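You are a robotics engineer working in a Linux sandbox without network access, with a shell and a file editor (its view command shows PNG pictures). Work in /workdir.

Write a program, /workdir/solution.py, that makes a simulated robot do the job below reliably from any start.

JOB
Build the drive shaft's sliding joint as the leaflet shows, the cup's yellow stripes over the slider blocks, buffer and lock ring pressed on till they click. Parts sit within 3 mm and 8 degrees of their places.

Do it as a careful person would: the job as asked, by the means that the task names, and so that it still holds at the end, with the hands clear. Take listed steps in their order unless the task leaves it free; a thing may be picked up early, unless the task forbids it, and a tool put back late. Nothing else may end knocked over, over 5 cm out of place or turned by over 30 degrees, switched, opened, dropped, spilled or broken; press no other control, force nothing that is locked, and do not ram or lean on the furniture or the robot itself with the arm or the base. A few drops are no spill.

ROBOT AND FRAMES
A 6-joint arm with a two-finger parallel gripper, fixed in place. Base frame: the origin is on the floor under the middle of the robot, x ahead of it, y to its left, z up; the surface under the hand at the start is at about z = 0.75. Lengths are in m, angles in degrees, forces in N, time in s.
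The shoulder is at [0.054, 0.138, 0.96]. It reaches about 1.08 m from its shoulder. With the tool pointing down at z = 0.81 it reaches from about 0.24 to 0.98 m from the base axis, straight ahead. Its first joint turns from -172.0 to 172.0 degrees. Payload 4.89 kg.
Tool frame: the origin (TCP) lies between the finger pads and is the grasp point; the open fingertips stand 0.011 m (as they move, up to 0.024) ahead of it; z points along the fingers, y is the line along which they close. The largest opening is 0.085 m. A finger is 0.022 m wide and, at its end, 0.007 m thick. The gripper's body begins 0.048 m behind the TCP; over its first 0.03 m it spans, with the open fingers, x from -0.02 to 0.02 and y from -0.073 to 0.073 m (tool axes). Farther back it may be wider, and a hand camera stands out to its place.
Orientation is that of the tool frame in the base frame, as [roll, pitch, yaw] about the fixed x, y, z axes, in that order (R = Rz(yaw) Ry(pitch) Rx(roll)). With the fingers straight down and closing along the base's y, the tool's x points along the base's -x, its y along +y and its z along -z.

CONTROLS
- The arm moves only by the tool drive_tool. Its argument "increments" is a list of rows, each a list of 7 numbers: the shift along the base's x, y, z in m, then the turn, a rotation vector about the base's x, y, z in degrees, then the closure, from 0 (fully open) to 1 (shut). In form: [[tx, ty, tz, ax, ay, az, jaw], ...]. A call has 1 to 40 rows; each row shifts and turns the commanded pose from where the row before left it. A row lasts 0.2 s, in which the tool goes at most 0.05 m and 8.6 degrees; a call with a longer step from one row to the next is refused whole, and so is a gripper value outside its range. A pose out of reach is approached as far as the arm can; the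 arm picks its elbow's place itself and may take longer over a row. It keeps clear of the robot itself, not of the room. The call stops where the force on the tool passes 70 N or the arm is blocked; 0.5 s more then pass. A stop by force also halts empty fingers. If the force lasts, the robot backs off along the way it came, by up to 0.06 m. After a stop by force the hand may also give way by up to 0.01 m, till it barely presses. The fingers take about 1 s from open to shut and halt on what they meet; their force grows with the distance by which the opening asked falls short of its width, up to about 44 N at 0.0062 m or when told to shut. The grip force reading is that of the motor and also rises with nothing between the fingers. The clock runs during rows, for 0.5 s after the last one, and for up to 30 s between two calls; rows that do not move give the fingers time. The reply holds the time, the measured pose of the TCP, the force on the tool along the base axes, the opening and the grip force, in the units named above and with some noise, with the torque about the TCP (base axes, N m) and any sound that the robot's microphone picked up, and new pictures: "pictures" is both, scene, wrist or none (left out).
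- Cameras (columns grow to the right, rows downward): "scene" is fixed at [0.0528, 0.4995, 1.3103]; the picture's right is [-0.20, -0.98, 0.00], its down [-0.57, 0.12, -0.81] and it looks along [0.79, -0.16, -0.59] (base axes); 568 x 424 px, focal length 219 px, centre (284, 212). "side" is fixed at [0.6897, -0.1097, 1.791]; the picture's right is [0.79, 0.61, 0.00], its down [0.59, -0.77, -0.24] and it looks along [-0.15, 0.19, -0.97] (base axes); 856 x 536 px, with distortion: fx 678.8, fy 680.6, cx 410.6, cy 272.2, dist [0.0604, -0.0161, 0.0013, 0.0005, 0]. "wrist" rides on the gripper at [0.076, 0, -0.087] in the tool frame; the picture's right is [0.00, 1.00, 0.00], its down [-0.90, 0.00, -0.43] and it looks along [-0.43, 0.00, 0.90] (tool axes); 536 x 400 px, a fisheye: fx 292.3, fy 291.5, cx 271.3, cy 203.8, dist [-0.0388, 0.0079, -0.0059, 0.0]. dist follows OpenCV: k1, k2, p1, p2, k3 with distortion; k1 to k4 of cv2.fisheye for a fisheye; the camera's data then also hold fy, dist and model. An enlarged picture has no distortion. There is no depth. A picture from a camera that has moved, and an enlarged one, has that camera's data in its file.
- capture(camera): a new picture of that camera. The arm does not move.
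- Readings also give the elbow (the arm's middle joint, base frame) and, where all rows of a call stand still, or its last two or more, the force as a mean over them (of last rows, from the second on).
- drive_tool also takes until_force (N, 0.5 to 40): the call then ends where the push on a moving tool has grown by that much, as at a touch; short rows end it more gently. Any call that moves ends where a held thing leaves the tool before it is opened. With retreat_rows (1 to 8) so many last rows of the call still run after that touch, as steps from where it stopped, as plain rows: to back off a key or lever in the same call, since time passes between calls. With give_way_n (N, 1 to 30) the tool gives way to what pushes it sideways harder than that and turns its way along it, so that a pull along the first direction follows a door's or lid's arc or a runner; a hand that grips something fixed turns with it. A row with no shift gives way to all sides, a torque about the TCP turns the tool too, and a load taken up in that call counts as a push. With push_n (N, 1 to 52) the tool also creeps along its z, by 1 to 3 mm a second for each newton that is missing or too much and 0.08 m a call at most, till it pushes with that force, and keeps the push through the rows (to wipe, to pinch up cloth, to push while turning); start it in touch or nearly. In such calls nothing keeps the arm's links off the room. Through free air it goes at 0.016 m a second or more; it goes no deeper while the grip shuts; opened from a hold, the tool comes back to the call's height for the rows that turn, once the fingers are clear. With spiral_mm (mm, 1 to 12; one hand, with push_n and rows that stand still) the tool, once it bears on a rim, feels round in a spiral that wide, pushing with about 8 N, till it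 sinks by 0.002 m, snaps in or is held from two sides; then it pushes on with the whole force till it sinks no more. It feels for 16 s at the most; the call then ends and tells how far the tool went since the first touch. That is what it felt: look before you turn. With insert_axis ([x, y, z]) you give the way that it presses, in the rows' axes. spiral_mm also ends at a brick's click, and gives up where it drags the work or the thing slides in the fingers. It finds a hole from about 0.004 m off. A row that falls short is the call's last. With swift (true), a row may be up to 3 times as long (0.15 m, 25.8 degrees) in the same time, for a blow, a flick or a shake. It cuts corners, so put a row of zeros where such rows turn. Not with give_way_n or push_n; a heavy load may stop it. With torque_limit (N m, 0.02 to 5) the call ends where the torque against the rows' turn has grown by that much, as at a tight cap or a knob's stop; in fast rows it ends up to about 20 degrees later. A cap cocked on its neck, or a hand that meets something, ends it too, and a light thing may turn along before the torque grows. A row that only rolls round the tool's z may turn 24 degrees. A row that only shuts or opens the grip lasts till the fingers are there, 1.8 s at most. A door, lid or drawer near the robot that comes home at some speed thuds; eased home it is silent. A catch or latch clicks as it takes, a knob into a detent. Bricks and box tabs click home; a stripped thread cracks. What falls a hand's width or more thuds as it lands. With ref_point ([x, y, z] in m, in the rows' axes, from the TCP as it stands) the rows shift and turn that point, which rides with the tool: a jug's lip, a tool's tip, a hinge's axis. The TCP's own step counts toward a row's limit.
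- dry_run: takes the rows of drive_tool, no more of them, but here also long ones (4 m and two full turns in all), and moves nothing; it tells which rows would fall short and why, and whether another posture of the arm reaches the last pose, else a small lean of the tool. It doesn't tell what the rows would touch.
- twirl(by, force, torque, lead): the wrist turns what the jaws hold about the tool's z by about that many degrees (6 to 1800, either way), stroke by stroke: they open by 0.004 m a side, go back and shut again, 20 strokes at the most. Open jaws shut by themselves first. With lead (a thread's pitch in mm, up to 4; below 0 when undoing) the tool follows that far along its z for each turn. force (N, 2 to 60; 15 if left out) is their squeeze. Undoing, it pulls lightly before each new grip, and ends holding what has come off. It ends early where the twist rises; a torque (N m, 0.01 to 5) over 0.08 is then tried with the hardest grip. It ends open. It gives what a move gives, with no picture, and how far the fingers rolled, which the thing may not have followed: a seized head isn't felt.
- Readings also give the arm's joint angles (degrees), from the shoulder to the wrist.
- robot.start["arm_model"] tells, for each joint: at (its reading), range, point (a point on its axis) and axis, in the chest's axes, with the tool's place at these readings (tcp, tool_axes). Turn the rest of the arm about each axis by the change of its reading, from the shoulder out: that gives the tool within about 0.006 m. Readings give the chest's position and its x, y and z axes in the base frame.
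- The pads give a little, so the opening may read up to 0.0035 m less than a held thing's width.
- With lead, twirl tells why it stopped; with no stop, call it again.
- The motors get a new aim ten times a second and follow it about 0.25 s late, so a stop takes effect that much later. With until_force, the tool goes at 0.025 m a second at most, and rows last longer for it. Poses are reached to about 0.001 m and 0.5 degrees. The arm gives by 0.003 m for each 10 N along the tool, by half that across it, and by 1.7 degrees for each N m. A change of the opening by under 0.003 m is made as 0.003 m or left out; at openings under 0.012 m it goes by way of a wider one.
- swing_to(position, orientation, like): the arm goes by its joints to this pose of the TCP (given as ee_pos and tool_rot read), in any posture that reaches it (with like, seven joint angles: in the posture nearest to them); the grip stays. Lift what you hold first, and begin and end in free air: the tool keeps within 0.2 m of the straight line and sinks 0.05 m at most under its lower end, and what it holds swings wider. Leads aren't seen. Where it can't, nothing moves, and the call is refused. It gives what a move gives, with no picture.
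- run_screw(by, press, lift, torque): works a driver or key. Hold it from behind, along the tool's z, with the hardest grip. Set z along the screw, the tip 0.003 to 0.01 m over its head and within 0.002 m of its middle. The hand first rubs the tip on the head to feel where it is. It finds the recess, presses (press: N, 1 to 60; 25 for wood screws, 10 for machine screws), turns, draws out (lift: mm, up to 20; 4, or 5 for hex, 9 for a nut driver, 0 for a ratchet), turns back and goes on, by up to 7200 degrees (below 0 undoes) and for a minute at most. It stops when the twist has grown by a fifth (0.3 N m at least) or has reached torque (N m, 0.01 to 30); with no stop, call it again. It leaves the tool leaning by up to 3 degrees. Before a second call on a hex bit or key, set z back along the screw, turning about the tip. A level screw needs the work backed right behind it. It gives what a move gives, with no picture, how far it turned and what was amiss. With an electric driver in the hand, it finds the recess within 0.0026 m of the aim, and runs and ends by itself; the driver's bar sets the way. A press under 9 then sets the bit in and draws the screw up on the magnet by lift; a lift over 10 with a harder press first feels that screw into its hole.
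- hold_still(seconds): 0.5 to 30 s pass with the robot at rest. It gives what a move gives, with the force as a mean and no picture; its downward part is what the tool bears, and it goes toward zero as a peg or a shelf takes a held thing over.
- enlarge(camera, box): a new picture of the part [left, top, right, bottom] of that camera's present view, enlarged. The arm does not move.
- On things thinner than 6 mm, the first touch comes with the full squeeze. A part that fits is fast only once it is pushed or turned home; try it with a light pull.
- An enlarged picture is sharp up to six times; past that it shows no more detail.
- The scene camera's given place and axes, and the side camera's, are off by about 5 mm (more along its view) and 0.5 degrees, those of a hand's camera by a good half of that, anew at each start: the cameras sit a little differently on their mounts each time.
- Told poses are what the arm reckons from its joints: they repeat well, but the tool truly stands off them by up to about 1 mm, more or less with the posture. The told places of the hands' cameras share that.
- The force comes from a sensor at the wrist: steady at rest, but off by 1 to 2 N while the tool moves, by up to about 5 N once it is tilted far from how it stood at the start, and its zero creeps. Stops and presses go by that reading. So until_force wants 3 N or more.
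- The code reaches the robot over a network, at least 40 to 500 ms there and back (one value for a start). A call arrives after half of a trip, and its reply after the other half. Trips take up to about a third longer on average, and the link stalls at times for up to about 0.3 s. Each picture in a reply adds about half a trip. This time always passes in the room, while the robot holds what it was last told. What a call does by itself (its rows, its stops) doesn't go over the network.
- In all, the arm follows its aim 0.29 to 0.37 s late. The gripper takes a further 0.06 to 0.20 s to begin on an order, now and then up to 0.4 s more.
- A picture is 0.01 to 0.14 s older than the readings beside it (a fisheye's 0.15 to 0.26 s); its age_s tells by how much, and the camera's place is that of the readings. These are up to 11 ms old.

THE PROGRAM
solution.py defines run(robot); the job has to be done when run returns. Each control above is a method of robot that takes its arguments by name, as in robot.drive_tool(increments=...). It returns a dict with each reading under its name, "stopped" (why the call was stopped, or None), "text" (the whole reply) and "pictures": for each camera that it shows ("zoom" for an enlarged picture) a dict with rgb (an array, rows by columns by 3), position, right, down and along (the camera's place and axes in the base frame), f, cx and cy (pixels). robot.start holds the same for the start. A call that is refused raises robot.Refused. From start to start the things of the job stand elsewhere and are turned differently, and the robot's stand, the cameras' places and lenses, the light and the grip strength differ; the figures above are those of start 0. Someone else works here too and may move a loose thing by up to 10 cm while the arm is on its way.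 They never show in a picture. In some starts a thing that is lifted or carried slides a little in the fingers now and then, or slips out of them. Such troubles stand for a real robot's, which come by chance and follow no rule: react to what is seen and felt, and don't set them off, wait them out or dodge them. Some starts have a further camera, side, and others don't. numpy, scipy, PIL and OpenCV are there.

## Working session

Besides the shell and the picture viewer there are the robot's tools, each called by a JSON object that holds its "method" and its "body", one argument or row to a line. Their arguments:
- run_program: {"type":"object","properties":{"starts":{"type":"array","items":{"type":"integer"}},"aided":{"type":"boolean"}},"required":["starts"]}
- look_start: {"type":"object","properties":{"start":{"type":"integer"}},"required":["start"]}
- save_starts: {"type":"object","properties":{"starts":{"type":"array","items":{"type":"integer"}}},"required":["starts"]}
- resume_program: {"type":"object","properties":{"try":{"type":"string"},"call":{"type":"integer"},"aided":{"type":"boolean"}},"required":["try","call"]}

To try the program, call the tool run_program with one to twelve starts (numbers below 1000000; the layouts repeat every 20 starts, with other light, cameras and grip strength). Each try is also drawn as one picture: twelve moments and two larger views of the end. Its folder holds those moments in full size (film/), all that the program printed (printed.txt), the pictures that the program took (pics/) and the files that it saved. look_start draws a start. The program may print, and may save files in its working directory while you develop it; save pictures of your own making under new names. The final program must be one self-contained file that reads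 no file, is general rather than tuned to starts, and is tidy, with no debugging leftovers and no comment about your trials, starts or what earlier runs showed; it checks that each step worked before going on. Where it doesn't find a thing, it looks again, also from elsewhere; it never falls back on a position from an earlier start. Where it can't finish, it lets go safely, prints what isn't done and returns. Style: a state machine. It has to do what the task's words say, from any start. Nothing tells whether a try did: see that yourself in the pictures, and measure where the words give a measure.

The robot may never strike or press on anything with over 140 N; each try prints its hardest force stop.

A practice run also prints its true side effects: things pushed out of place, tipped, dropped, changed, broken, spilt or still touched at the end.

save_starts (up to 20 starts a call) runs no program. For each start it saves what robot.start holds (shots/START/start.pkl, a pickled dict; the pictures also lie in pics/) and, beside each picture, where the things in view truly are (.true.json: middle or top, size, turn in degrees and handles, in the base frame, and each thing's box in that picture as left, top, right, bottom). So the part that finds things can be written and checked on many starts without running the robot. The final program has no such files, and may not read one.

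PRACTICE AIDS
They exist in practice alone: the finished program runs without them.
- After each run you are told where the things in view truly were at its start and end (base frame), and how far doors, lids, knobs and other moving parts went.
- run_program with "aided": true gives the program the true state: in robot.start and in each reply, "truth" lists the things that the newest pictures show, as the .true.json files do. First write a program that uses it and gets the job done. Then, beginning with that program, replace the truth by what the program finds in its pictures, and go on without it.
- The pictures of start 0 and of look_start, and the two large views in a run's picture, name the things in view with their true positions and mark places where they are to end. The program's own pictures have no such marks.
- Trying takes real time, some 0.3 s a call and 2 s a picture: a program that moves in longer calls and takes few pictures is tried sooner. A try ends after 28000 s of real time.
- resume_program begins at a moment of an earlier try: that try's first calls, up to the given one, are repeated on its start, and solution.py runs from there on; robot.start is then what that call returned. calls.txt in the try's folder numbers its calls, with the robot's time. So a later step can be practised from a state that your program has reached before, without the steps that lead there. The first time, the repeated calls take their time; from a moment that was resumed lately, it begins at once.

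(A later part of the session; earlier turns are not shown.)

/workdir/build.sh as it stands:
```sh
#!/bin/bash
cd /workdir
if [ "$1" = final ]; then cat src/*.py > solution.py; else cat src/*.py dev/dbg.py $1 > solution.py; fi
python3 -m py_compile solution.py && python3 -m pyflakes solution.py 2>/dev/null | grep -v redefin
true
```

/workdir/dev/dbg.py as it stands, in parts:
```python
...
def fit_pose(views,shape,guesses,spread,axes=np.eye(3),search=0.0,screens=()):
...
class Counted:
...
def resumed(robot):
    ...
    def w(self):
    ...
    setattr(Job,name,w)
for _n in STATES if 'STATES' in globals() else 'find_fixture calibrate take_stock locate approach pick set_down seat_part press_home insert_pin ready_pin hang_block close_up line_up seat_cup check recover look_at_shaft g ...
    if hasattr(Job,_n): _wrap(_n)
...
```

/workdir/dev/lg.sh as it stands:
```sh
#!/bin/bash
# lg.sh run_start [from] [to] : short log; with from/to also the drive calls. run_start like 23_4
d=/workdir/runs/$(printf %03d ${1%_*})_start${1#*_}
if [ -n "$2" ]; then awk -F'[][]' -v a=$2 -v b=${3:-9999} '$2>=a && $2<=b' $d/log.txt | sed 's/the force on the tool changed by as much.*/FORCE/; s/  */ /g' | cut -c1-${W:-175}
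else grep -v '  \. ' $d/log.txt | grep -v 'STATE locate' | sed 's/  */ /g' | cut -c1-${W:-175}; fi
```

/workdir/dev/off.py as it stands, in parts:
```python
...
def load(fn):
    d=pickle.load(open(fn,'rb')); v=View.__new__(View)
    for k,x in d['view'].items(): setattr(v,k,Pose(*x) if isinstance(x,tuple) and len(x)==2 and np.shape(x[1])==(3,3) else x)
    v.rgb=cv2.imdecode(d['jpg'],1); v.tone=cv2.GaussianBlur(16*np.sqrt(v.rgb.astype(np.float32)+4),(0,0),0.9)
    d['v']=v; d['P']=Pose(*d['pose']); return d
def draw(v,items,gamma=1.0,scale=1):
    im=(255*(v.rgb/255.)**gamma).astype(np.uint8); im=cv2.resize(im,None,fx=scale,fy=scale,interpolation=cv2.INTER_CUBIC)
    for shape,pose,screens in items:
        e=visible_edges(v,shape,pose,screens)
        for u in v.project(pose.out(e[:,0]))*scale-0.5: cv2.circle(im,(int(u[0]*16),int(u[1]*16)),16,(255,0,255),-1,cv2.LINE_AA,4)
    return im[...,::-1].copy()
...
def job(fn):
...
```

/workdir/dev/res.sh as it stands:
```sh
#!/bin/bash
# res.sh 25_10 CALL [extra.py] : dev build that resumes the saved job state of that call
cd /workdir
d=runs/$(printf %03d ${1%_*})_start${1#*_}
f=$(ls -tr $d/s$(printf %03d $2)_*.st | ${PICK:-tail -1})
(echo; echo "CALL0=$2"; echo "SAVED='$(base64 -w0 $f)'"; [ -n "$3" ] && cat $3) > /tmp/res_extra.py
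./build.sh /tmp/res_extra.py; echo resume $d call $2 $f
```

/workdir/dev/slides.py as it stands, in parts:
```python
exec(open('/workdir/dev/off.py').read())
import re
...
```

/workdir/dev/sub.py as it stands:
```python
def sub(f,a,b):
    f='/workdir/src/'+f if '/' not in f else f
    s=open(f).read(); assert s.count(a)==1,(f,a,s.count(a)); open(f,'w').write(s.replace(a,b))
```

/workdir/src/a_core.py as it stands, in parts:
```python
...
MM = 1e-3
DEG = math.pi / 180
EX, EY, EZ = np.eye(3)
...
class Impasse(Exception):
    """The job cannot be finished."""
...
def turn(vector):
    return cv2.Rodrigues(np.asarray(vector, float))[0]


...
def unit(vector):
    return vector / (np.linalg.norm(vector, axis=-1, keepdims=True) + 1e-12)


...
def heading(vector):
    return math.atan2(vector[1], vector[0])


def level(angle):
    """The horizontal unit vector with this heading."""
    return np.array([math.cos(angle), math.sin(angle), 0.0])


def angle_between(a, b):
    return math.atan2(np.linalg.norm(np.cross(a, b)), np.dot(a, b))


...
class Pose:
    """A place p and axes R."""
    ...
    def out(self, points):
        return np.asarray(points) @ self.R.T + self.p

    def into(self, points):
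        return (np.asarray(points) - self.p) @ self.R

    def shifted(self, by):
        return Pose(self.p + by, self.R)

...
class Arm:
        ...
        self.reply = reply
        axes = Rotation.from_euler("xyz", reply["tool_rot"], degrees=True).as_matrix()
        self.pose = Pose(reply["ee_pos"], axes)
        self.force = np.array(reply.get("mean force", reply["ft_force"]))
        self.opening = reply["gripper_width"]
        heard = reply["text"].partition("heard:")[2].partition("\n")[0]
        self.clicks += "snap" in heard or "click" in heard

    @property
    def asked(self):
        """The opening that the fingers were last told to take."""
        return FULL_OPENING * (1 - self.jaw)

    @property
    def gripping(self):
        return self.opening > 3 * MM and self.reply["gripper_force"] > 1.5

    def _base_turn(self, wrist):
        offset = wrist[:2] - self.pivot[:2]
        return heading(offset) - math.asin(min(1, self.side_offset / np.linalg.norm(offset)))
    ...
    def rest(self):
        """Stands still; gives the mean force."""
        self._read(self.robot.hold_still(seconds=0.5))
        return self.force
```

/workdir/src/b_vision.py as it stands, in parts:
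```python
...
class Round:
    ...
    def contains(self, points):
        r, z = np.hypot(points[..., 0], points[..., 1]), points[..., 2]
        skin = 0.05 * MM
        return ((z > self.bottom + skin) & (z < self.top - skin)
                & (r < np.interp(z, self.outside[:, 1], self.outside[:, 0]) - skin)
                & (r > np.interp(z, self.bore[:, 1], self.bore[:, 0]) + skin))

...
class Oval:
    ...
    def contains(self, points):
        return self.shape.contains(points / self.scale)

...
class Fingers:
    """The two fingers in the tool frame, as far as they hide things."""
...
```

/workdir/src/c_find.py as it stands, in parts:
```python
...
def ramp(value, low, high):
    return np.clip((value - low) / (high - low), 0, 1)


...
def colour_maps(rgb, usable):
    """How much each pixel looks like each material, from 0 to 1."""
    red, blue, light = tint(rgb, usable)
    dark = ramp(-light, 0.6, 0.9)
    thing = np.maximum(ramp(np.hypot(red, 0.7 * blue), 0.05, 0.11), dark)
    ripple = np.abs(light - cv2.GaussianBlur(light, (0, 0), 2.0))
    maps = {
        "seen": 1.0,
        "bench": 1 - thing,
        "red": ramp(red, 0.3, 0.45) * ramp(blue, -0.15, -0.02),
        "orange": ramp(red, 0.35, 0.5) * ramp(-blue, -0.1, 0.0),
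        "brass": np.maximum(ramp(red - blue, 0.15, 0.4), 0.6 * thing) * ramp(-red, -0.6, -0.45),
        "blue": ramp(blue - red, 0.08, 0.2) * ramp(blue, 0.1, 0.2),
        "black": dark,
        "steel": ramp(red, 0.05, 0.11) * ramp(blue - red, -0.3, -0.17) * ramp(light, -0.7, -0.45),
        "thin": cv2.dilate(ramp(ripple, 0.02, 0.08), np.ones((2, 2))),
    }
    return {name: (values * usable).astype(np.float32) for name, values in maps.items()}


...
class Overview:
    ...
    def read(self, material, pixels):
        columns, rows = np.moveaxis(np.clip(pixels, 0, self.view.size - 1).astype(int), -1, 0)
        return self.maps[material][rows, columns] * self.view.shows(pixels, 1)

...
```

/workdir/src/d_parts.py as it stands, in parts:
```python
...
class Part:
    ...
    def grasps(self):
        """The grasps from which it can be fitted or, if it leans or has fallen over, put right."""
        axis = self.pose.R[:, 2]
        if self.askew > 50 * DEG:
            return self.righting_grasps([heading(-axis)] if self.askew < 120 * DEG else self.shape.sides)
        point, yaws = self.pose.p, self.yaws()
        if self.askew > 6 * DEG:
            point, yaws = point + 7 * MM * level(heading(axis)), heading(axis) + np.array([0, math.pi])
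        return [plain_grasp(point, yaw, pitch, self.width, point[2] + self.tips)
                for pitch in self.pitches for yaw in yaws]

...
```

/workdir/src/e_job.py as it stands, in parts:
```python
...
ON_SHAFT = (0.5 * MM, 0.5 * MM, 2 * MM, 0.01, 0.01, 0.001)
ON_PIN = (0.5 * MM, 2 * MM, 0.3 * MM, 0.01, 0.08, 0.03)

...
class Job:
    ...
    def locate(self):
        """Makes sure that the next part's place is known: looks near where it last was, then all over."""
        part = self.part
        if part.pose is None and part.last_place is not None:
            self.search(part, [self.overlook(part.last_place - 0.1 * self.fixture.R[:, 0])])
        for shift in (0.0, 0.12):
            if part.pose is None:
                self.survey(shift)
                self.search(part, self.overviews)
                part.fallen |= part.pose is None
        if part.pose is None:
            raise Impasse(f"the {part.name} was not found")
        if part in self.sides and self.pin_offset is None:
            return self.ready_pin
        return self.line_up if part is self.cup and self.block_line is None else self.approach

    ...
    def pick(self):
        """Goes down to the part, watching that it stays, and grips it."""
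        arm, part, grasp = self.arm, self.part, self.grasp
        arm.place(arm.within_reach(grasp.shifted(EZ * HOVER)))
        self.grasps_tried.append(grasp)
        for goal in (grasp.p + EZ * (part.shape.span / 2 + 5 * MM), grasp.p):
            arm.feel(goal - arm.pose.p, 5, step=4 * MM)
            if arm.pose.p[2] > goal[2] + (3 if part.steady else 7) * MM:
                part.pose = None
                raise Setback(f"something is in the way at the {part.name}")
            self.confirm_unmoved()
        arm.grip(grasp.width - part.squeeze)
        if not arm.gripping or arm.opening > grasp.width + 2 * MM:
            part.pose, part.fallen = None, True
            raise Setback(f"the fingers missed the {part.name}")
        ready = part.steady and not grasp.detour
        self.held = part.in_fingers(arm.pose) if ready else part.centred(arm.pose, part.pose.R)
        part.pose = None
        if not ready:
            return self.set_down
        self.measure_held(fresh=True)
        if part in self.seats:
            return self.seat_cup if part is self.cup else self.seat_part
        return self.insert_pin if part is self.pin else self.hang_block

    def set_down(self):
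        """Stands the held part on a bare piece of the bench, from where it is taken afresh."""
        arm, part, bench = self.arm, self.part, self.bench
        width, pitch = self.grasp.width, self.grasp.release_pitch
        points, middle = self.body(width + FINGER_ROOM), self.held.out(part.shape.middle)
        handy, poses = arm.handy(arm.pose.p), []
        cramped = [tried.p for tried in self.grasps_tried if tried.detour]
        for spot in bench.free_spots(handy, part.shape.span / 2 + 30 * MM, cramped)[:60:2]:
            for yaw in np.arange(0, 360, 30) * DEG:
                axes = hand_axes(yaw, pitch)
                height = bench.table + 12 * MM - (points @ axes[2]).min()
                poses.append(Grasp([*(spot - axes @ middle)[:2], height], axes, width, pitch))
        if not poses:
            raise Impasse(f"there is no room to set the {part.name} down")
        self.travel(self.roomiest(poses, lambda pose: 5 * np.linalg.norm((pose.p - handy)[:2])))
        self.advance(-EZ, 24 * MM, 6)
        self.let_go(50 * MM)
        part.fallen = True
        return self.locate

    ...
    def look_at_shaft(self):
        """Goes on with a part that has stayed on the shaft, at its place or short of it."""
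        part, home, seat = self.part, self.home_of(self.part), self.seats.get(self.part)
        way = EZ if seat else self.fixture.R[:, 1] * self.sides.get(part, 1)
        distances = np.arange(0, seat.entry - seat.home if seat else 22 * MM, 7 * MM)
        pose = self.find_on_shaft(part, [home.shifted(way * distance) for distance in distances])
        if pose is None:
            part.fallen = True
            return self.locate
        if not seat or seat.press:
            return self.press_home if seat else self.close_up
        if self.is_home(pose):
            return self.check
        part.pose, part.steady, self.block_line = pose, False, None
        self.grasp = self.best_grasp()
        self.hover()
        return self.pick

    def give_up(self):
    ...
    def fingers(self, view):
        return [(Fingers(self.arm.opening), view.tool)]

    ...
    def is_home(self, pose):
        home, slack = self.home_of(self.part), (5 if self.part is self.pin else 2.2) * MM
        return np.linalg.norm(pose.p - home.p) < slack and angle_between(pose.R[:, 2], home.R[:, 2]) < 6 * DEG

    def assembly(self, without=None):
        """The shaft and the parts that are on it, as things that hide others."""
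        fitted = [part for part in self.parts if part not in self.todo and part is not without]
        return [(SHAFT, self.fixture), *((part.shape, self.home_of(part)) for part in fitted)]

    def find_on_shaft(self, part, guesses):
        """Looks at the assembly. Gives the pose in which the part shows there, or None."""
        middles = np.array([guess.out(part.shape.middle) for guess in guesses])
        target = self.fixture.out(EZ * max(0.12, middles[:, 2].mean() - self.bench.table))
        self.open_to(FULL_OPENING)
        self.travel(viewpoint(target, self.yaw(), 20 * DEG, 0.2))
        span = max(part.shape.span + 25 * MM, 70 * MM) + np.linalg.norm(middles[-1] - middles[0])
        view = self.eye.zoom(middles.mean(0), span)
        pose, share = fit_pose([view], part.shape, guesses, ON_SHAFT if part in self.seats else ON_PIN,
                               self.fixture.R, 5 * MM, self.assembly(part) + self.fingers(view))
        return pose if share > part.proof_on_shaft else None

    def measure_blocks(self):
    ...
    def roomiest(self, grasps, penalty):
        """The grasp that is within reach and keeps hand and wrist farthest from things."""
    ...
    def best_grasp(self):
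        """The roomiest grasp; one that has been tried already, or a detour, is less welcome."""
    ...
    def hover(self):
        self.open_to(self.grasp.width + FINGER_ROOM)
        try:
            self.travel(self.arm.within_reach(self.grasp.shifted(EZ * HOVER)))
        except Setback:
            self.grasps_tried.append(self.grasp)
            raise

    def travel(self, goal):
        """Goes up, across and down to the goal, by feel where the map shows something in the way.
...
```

```bash
cd /workdir && cat > /tmp/t7.py <<'E'
exec(open('/workdir/dev/off.py').read())
import re,time
PERCHED=(3*MM,3*MM,3*MM,0.12,0.12,0.001)
def perched(j,part):
    seat=j.seats[part]
    return [Pose(j.axis+EZ*h,turn(EZ*a*DEG)@turn(EY*t*DEG)) for h in np.arange(seat.home,seat.entry,8*MM) for t in (12,26,40) for a in range(0,360,30)]
def test(pk,st,name):
    d=load(pk); j=job(st); v=d['v']
    part=[p for p in j.parts if name in p.name][0]
    j.todo=j.parts[j.parts.index(part):]
    t=time.time()
    pose,q=fit_pose([v],part.shape,perched(j,part),PERCHED,j.fixture.R,10*MM,j.assembly(part)+[(Fingers(d['opening']),v.tool)])
    print(pk.split('runs/')[1],name,'q %.2f'%q,j.fixture.into(pose.out(part.shape.middle))*1000,'tilt %.0f'%(angle_between(pose.R[:,2],EZ)/DEG),'%.1fs'%(time.time()-t))
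    return draw(v,[(part.shape,pose,j.assembly(part))])
ims=[test('runs/038_start66/o130_band_find.pkl','runs/038_start66/s433_look_at_shaft.st','band'),
test('runs/038_start62/o146_bearing_find.pkl','runs/038_start62/s563_look_at_shaft.st','bearing')]
cv2.imwrite('/tmp/per.jpg',np.hstack([cv2.resize(i,(600,600)) for i in ims]))
for r in sorted(glob.glob('runs/037_start*'))[:6]:
    st=sorted(glob.glob(r+'/s*_check.st'))
    if not st: continue
    for prev,nxt in (('cup','band'),('band','bearing'),('bearing','ring'),('block','buffer'),('buffer','cup')):
        pk=sorted(glob.glob(r+'/o*_%s_find.pkl'%prev))
        if pk: test(pk[-1],st[-1],nxt)
E
python3 /tmp/t7.py
```

```text
038_start66/o130_band_find.pkl band q 0.64 [-5.48 -4.54 97.  ] tilt 41 2.3s
038_start62/o146_bearing_find.pkl bearing q 0.91 [  0.54   0.18 167.91] tilt 8 1.3s
037_start28/o060_cup_find.pkl band q 0.73 [-0.88  0.53 97.56] tilt 41 2.1s
037_start28/o075_band_find.pkl bearing q 0.59 [ -4.57  -3.63 172.26] tilt 42 0.8s
037_start28/o081_bearing_find.pkl ring q 0.47 [  1.32   0.24 161.57] tilt 8 0.9s
037_start28/o046_block_find.pkl buffer q 0.71 [  2.5    5.02 137.93] tilt 39 0.3s
037_start28/o052_buffer_find.pkl cup q 0.31 [ 20.65  -2.46 122.05] tilt 40 2.4s
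037_start40/o065_cup_find.pkl band q 0.83 [  5.85  -1.19 150.28] tilt 39 1.6s
037_start40/o071_band_find.pkl bearing q 0.59 [ -3.94   3.98 172.09] tilt 44 0.9s
037_start40/o077_bearing_find.pkl ring q 0.50 [  3.8   -9.3  166.67] tilt 40 0.8s
037_start40/o051_block_find.pkl buffer q 0.70 [  5.07  -9.28 140.58] tilt 37 0.3s
037_start40/o057_buffer_find.pkl cup q 0.41 [ 24.31  -4.52 128.25] tilt 38 2.4s
037_start43/o061_cup_find.pkl band q 0.72 [-5.27 -4.87 95.02] tilt 42 1.6s
037_start43/o067_band_find.pkl bearing q 0.58 [ -4.41   4.14 172.36] tilt 44 1.2s
037_start43/o073_bearing_find.pkl ring q 0.43 [  1.77  -1.19 156.71] tilt 10 1.3s
037_start43/o045_block_find.pkl buffer q 0.38 [ -4.83  -0.34 133.22] tilt 42 0.4s
037_start43/o052_buffer_find.pkl cup q 0.55 [ 32.03   9.41 162.14] tilt 42 3.4s
037_start44/o060_cup_find.pkl band q 0.72 [-7.88  5.47 94.63] tilt 44 1.9s
037_start44/o066_band_find.pkl bearing q 0.53 [ -4.67  -4.68 171.72] tilt 41 0.8s
037_start44/o072_bearing_find.pkl ring q 0.61 [  1.72   0.01 157.34] tilt 5 0.9s
037_start44/o046_block_find.pkl buffer q 0.75 [  5.21  -6.6  138.77] tilt 37 0.4s
037_start44/o052_buffer_find.pkl cup q 0.39 [ 23.42  -4.2  127.2 ] tilt 38 3.5s
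037_start45/o060_cup_find.pkl band q 0.85 [  2.5   -0.13 155.32] tilt 39 2.4s
037_start45/o069_band_find.pkl bearing q 0.21 [ -5.15   3.45 164.03] tilt 13 1.2s
037_start45/o075_bearing_find.pkl ring q 0.69 [  0.81   3.56 172.63] tilt 41 1.3s
037_start45/o045_block_find.pkl buffer q 0.70 [  5.6   -7.05 142.03] tilt 37 0.4s
037_start45/o051_buffer_find.pkl cup q 0.44 [ 25.09  -3.53 129.76] tilt 39 3.3s
```

View /tmp/per.jpg

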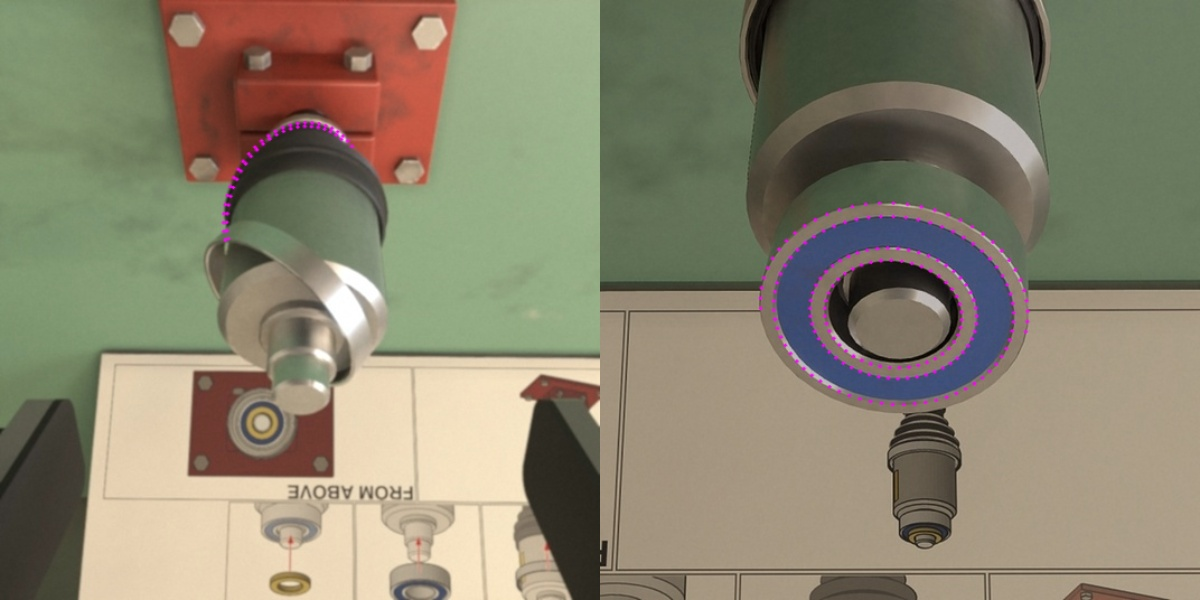

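```bash
cd /workdir && cat > /tmp/t7.py <<'E'
exec(open('/workdir/dev/off.py').read())
import re,time
PERCHED=(2*MM,2*MM,2*MM,0.08,0.08,0.001)
def perched(j,part):
    seat=j.seats[part]; poses=[]
    A=j.assembly()
    for t,a in itertools.product((10,25,40),range(0,360,20)):
        axes=turn(EZ*a*DEG)@turn(EY*t*DEG)
        for aside in (0,6*MM,-6*MM):
            last=None
            for h in np.arange(seat.entry+10*MM,seat.home,-2*MM):
                pose=Pose(j.axis+EZ*h+aside*level(a*DEG),axes)
                pts=pose.out(part.shape.rims[:,0])
                if any(s.contains(w.into(pts)).any() for s,w in A[-3:]): break
                last=pose
            if last: poses.append(last)
    return poses
def test(pk,st,name):
    d=load(pk); j=job(st); v=d['v']
    part=[p for p in j.parts if name in p.name][0]
    j.todo=j.parts[j.parts.index(part):]
    t=time.time()
    pose,q=fit_pose([v],part.shape,perched(j,part),PERCHED,j.fixture.R,6*MM,j.assembly(part)+[(Fingers(d['opening']),v.tool)])
    print(pk.split('runs/')[1],name,'q %.2f'%q,j.fixture.into(pose.out(part.shape.middle))*1000,'tilt %.0f'%(angle_between(pose.R[:,2],EZ)/DEG),'%.1fs'%(time.time()-t))
    return draw(v,[(part.shape,pose,j.assembly(part))])
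ims=[test('runs/038_start66/o130_band_find.pkl','runs/038_start66/s433_look_at_shaft.st','band'),
test('runs/038_start62/o146_bearing_find.pkl','runs/038_start62/s563_look_at_shaft.st','bearing')]
cv2.imwrite('/tmp/per.jpg',np.hstack([cv2.resize(i,(600,600)) for i in ims]))
for r in sorted(glob.glob('runs/037_start*'))[:6]:
    st=sorted(glob.glob(r+'/s*_check.st'))
    if not st: continue
    for prev,nxt in (('cup','band'),('band','bearing'),('bearing','ring'),('block','buffer')):
        pk=sorted(glob.glob(r+'/o*_%s_find.pkl'%prev))
        if pk: test(pk[-1],st[-1],nxt)
E
python3 /tmp/t7.py
```

```text
038_start66/o130_band_find.pkl band q 0.77 [  4.15  -5.91 136.91] tilt 39 1.2s
038_start62/o146_bearing_find.pkl bearing q 0.80 [ -0.51   0.4  168.33] tilt 8 1.9s
037_start28/o060_cup_find.pkl band q 0.55 [-2.77  0.37 95.66] tilt 3 1.2s
037_start28/o075_band_find.pkl bearing q 0.43 [ -0.57  -6.6  163.12] tilt 27 1.8s
037_start28/o081_bearing_find.pkl ring q 0.64 [  0.21   1.37 162.16] tilt 3 1.8s
037_start28/o046_block_find.pkl buffer q 0.72 [  6.42   4.94 134.77] tilt 38 1.2s
037_start40/o065_cup_find.pkl band q 0.58 [-1.96 -0.   96.64] tilt 4 1.1s
037_start40/o071_band_find.pkl bearing q 0.50 [  0.49  -5.38 163.46] tilt 26 1.9s
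037_start40/o077_bearing_find.pkl ring q 0.81 [  1.42   0.24 159.08] tilt 1 1.8s
037_start40/o051_block_find.pkl buffer q 0.71 [  5.5   -5.88 140.25] tilt 37 1.1s
037_start43/o061_cup_find.pkl band q 0.53 [-1.85  0.06 97.23] tilt 6 1.3s
037_start43/o067_band_find.pkl bearing q 0.41 [ -0.68  -7.44 162.82] tilt 26 1.9s
037_start43/o073_bearing_find.pkl ring q 0.72 [  1.16  -0.5  159.2 ] tilt 2 2.0s
037_start43/o045_block_find.pkl buffer q 0.36 [ -5.49   0.31 133.75] tilt 41 1.1s
037_start44/o060_cup_find.pkl band q 0.54 [ -1.95   0.81 100.25] tilt 9 1.3s
037_start44/o066_band_find.pkl bearing q 0.47 [ -1.18   7.57 161.99] tilt 25 1.7s
037_start44/o072_bearing_find.pkl ring q 0.80 [  1.06  -0.15 159.23] tilt 2 1.8s
037_start44/o046_block_find.pkl buffer q 0.78 [  8.01  -6.95 136.61] tilt 37 1.0s
037_start45/o060_cup_find.pkl band q 0.46 [-3.36 -0.91 97.94] tilt 8 1.3s
037_start45/o069_band_find.pkl bearing q 0.36 [ -1.3    7.27 162.79] tilt 27 1.8s
037_start45/o075_bearing_find.pkl ring q 0.72 [  8.31  -6.25 166.17] tilt 41 1.9s
037_start45/o045_block_find.pkl buffer q 0.67 [  5.27  -5.39 142.28] tilt 37 1.1s
```

```bash
cd /workdir && cat > /tmp/ed.py <<'E'
exec(open('/workdir/dev/sub.py').read())
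sub('a_core.py','''    @property
    def gripping(self):
        return self.opening > 3 * MM and self.reply["gripper_force"] > 1.5
''','''    def holds(self):
        """Tells whether something is between the fingers. On a soft part they take a moment to settle."""
        if self.reply["gripper_force"] <= 1.5:
            self.rest()
        return self.opening > 3 * MM and self.reply["gripper_force"] > 1.5
''')
s=open('src/e_job.py').read(); s=s.replace('arm.gripping','arm.holds()'); open('src/e_job.py','w').write(s)
sub('c_find.py','"black": dark,','"black": dark * ramp(-red, -0.6, -0.4),')
sub('d_parts.py','''            point, yaws = point + 7 * MM * level(heading(axis)), heading(axis) + np.array([0, math.pi])
''','''            downhill = unit(np.cross(axis, np.cross(axis, EZ)))
            point, yaws = point + 7 * MM * downhill, heading(axis) + np.array([0, math.pi])
''')
sub('e_job.py','''        self.travel(self.roomiest(poses, lambda pose: 5 * np.linalg.norm((pose.p - handy)[:2])))
''','''
        def penalty(pose):
            """It should be near, and a part left on its side is best righted with its foot away from the arm."""
            outward = np.dot(pose.R @ self.held.R[:, 2], level(arm.outward(pose.p)))
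            return 5 * np.linalg.norm((pose.p - handy)[:2]) + 2 * outward * self.grasp.detour

        self.travel(self.roomiest(poses, penalty))
''')
sub('e_job.py','''        if part.pose is None:
            raise Impasse(f"the {part.name} was not found")
        if part in self.sides and''','''        if part.pose is None:
            return self.look_for_perch
        if part in self.sides and''')
sub('e_job.py','''        pose = self.find_on_shaft(part, [home.shifted(way * distance) for distance in distances])
        if pose is None:
            part.fallen = True
            return self.locate
        if not seat or seat.press:
            return self.press_home if seat else self.close_up
        if self.is_home(pose):
            return self.check
        part.pose, part.steady, self.block_line = pose, False, None
        self.grasp = self.best_grasp()
        self.hover()
        return self.pick
''','''        part.pose = self.find_on_shaft(part, [home.shifted(way * distance) for distance in distances])
        if part.pose is None:
            part.fallen = True
            return self.locate
        return self.carry_on

    def look_for_perch(self):
        """Looks whether a part that is nowhere on the bench hangs askew on the assembly."""
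        part = self.part
        if part in self.seats:
            part.pose = self.find_on_shaft(part, self.perches(), PERCHED, proof=0.65)
        if part.pose is None:
            raise Impasse(f"the {part.name} was not found")
        return self.carry_on

    def carry_on(self):
        """Pushes a part on the shaft to its place or, if it is not one to be pushed, takes it off again."""
        part, seat = self.part, self.seats.get(self.part)
        if not seat or seat.press and part.askew < 12 * DEG:
            part.pose = None
            return self.press_home if seat else self.close_up
        if self.is_home(part.pose):
            part.pose = None
            return self.check
        part.steady, self.block_line = False, None
        self.grasp = self.best_grasp()
        self.hover()
        return self.pick
''')
sub('e_job.py','''    def find_on_shaft(self, part, guesses):
        """Looks at the assembly. Gives the pose in which the part shows there, or None."""
''','''    def perches(self):
        """The poses in which the round part comes to rest if it is lowered askew onto the assembly."""
        seat, rims, below, poses = self.seats[self.part], self.part.shape.rims[:, 0], self.assembly()[-3:], []
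        for tilt, angle, aside in itertools.product((10, 25, 40), np.arange(0, 360, 20) * DEG, (0, 6, -6)):
            axes = turn(EZ * angle) @ turn(EY * tilt * DEG)
            pose = Pose(self.axis + EZ * (seat.entry + 12 * MM) + level(angle) * aside * MM, axes)
            while pose.p[2] > self.bench.table + seat.home and not any(
                    shape.contains(where.into(pose.out(rims) - 2 * MM * EZ)).any() for shape, where in below):
                pose = pose.shifted(-2 * MM * EZ)
            poses.append(pose)
        return poses

    def find_on_shaft(self, part, guesses, spread=None, proof=None):
        """Looks at the assembly. Gives the pose in which the part shows there, or None."""
''')
sub('e_job.py','''70 * MM) + np.linalg.norm(middles[-1] - middles[0])
''','''70 * MM) + np.ptp(middles, axis=0).max()
''')
sub('e_job.py','''        pose, share = fit_pose([view], part.shape, guesses, ON_SHAFT if part in self.seats else ON_PIN,
                               self.fixture.R, 5 * MM, self.assembly(part) + self.fingers(view))
        return pose if share > part.proof_on_shaft else None
''','''        pose, share = fit_pose([view], part.shape, guesses, spread or (ON_SHAFT if part in self.seats else ON_PIN),
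                               self.fixture.R, 5 * MM, self.assembly(part) + self.fingers(view))
        return pose if share > (proof or part.proof_on_shaft) else None
''')
sub('e_job.py','''ON_PIN = (''','''PERCHED = (2 * MM, 2 * MM, 2 * MM, 0.08, 0.08, 0.001)
ON_PIN = (''')
sub('/workdir/dev/dbg.py','recover look_at_shaft give_up','recover look_at_shaft look_for_perch carry_on give_up')
E
python3 /tmp/ed.py && grep -n "gripping" src/*.py dev/dbg.py dev/drop.py; dev/res.sh 38_66 503 2>&1; ls runs/038_start66/s50* runs/038_start62/s63*; ls runs/038_start72/s66* runs/038_start41/*.st | head -60
```

```text
resume runs/038_start66 call 503 runs/038_start66/s503_give_up.st
runs/038_start62/s635_give_up.st
runs/038_start66/s503_give_up.st
runs/038_start41/s000_find_fixture.st
runs/038_start41/s005_calibrate.st
runs/038_start41/s032_take_stock.st
runs/038_start41/s070_approach.st
runs/038_start41/s070_locate.st
runs/038_start41/s072_pick.st
runs/038_start41/s081_seat_part.st
runs/038_start41/s082_recover.st
runs/038_start41/s085_locate.st
runs/038_start41/s089_approach.st
runs/038_start41/s091_pick.st
runs/038_start41/s096_set_down.st
runs/038_start41/s109_locate.st
runs/038_start41/s113_approach.st
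runs/038_start41/s115_pick.st
runs/038_start41/s120_set_down.st
runs/038_start41/s130_locate.st
runs/038_start41/s134_approach.st
runs/038_start41/s136_pick.st
runs/038_start41/s140_set_down.st
runs/038_start41/s149_locate.st
runs/038_start41/s153_approach.st
runs/038_start41/s155_pick.st
runs/038_start41/s162_set_down.st
runs/038_start41/s171_locate.st
runs/038_start41/s175_approach.st
runs/038_start41/s177_pick.st
runs/038_start41/s181_set_down.st
runs/038_start41/s190_locate.st
runs/038_start41/s194_approach.st
runs/038_start41/s196_pick.st
runs/038_start41/s203_set_down.st
runs/038_start41/s218_locate.st
runs/038_start41/s222_approach.st
runs/038_start41/s224_pick.st
runs/038_start41/s229_set_down.st
runs/038_start41/s242_locate.st
runs/038_start41/s246_approach.st
runs/038_start41/s248_pick.st
runs/038_start41/s254_set_down.st
runs/038_start41/s265_locate.st
runs/038_start41/s269_approach.st
runs/038_start41/s269_give_up.st
runs/038_start72/s660_seat_part.st
runs/038_start72/s663_recover.st
runs/038_start72/s666_locate.st
```

```bash
cd /workdir && cat > /tmp/x.py <<'E'
def run(robot):
    j,state=resumed(robot); j.run(j.look_for_perch)
E
dev/res.sh 38_66 503 /tmp/x.py
```

```text
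resume runs/038_start66 call 503 runs/038_start66/s503_give_up.st
```

{"method": "resume_program", "body": {
  "try": "038_start66",
  "call": 503,
  "aided": true
}}

```text
start 66: the program ran to its end; ended at 1359 s after 151 calls; force stops 0; side effects: none; picture: runs/039_start66/film.png
truly, at the start (base frame, m): rubber boot middle [0.591, 0.279, 0.775], turned -124.0 degrees; cross pin middle [0.531, 0.405, 0.765], turned -90.0 degrees; slider block middle [0.657, 0.443, 0.758], turned -148.0 degrees; slider block middle [0.703, 0.533, 0.758], turned -73.0 degrees; striped drive cup middle [0.39, -0.207, 0.79], turned -167.0 degrees; boot band middle [0.626, -0.031, 0.754], turned -41.0 degrees; stub bearing middle [0.418, 0.006, 0.756], turned 51.0 degrees; end buffer middle [0.479, -0.086, 0.756], turned 13.0 degrees; lock ring middle [0.635, -0.15, 0.764], turned -90.0 degrees
truly, at the end (base frame, m): rubber boot middle [0.58, 0.13, 0.83], turned -155.0 degrees; cross pin middle [0.58, 0.13, 0.871], turned 91.0 degrees; slider block middle [0.579, 0.146, 0.87], turned 90.0 degrees; slider block middle [0.58, 0.114, 0.87], turned -90.0 degrees; striped drive cup middle [0.58, 0.13, 0.887], turned 92.0 degrees; boot band middle [0.58, 0.13, 0.851], turned -141.0 degrees; stub bearing middle [0.58, 0.13, 0.911], turned 42.0 degrees; end buffer middle [0.58, 0.13, 0.889], turned -152.0 degrees; lock ring middle [0.58, 0.13, 0.919], turned -80.0 degrees; drive shaft leaflet middle [0.861, 0.203, 0.883], turned -90.0 degrees
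The sliding joint is assembled.
```

```bash
cd /workdir && W=170 dev/lg.sh 39_66 | grep -v ' fit ' | head -30; cat > /tmp/x.py <<'E'
def run(robot):
    j,state=resumed(robot); j.run(j.look_for_perch)
E
dev/res.sh 38_62 635 /tmp/x.py
```

```text
[504] STATE look_for_perch band t1059 cpu1
[506] STATE carry_on band t1063 cpu2
[507] STATE pick band t1070 cpu2
[511] STATE set_down band t1079 cpu2
[525] STATE approach band t1109 cpu3
[527] STATE pick band t1114 cpu4
[535] STATE seat_part band t1125 cpu4
[546] STATE check band t1156 cpu5
[548] TRUTH [('boot', [1, 0, 80], -155.0, 0), ('pin', [1, 0, 121], 91.0, 11), ('block', [0, 16, 120], 90.0, 0), ('block', [1, -16, 120], -90.0, 0), ('cup', [1, 0, 137], 9
[548] STATE approach bearing t1160 cpu5
[550] TROUBLE Setback the bearing is not where it was
[550] STATE recover bearing t1165 cpu5
[557] STATE approach bearing t1177 cpu6
[559] STATE pick bearing t1182 cpu6
[569] STATE seat_part bearing t1196 cpu7
[570] TROUBLE Setback the arm was stopped: stopped in row 15: the held thing left the tool; the commanded pose is now the measured one
[570] STATE recover bearing t1200 cpu7
[578] STATE approach bearing t1214 cpu8
[580] STATE pick bearing t1219 cpu9
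[587] STATE seat_part bearing t1229 cpu9
[599] STATE press_home bearing t1256 cpu9
[614] STATE check bearing t1284 cpu10
[616] TRUTH [('boot', [1, 0, 80], -155.0, 0), ('pin', [1, 0, 121], 91.0, 11), ('block', [0, 16, 120], 90.0, 0), ('block', [1, -16, 120], -90.0, 0), ('cup', [1, 0, 137], 9
[616] STATE approach lock ring t1287 cpu10
[618] STATE pick lock ring t1293 cpu10
[627] STATE seat_part lock ring t1306 cpu11
[640] STATE press_home lock ring t1333 cpu11
[651] STATE check lock ring t1353 cpu11
[653] TRUTH [('boot', [1, 0, 80], -155.0, 0), ('pin', [1, 0, 121], 91.0, 11), ('block', [0, 16, 120], 90.0, 0), ('block', [1, -16, 120], -90.0, 0), ('cup', [1, 0, 137], 9
[653] STATE finish t1356 cpu12
resume runs/038_start62 call 635 runs/038_start62/s635_give_up.st
```

{"method": "resume_program", "body": {
  "try": "038_start62",
  "call": 635,
  "aided": true
}}

```text
start 62: the program ran to its end; ended at 1452 s after 62 calls; force stops 0; side effects: none; picture: runs/040_start62/film.png
truly, at the start (base frame, m): rubber boot middle [0.775, -0.15, 0.775], turned 131.0 degrees; cross pin middle [0.662, -0.231, 0.765], turned -135.0 degrees; slider block middle [0.555, -0.393, 0.758], turned -109.0 degrees; slider block middle [0.533, -0.362, 0.758], turned -170.0 degrees; striped drive cup middle [0.684, -0.407, 0.79], turned -89.0 degrees; boot band middle [0.792, -0.274, 0.754], turned 172.0 degrees; stub bearing middle [0.566, -0.526, 0.756], turned 145.0 degrees; end buffer middle [0.452, -0.556, 0.756], turned 22.0 degrees; lock ring middle [0.343, -0.697, 0.764], turned -135.0 degrees; amber lens middle [0.799, -0.057, 0.776], turned -135.0 degrees
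truly, at the end (base frame, m): rubber boot middle [0.502, -0.459, 0.83], turned 56.0 degrees; cross pin middle [0.502, -0.46, 0.871], turned 47.0 degrees; slider block middle [0.491, -0.471, 0.87], turned 46.0 degrees; slider block middle [0.513, -0.448, 0.87], turned 48.0 degrees; striped drive cup middle [0.502, -0.459, 0.887], turned -133.0 degrees; boot band middle [0.502, -0.459, 0.851], turned 107.0 degrees; stub bearing middle [0.502, -0.459, 0.911], turned 98.0 degrees; end buffer middle [0.502, -0.46, 0.889], turned 33.0 degrees; lock ring middle [0.502, -0.459, 0.919], turned -110.0 degrees; drive shaft leaflet middle [0.622, -0.705, 0.883], turned -135.0 degrees
The sliding joint is assembled.
```

```bash
cd /workdir && dev/res.sh 38_72 666
```

```text
resume runs/038_start72 call 666 runs/038_start72/s666_locate.st
```

{"method": "resume_program", "body": {
  "try": "038_start72",
  "call": 666,
  "aided": true
}}

```text
start 72: the program ran to its end; ended at 2086 s after 332 calls; force stops 1, the hardest at 70 N; side effects: none; picture: runs/041_start72/film.png
truly, at the start (base frame, m): rubber boot middle [0.546, 0.06, 0.775], turned 97.0 degrees; cross pin middle [0.68, 0.307, 0.765], turned -89.0 degrees; slider block middle [0.852, 0.292, 0.758], turned 75.0 degrees; slider block middle [0.816, 0.141, 0.758], turned -83.0 degrees; striped drive cup middle [0.737, 0.174, 0.79], turned -103.0 degrees; boot band middle [0.639, -0.028, 0.754], turned -85.0 degrees; stub bearing middle [0.859, 0.06, 0.756], turned -154.0 degrees; end buffer middle [0.861, 0.173, 0.756], turned 81.0 degrees; lock ring middle [0.785, -0.25, 0.764], turned -90.0 degrees
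truly, at the end (base frame, m): rubber boot middle [0.73, 0.03, 0.831], turned 87.0 degrees; cross pin middle [0.73, 0.03, 0.871], turned 91.0 degrees; slider block middle [0.731, 0.014, 0.87], turned -89.0 degrees; slider block middle [0.729, 0.046, 0.87], turned 91.0 degrees; striped drive cup middle [0.73, 0.03, 0.887], turned -88.0 degrees; boot band middle [0.73, 0.03, 0.851], turned -73.0 degrees; stub bearing middle [0.73, 0.029, 0.911], turned 98.0 degrees; end buffer middle [0.73, 0.03, 0.889], turned 142.0 degrees; lock ring middle [0.715, -0.049, 0.764], turned 94.0 degrees; drive shaft leaflet middle [1.019, 0.03, 0.883], turned -90.0 degrees
Stopped: the fingers missed the lock ring. Not fitted: lock ring.
```

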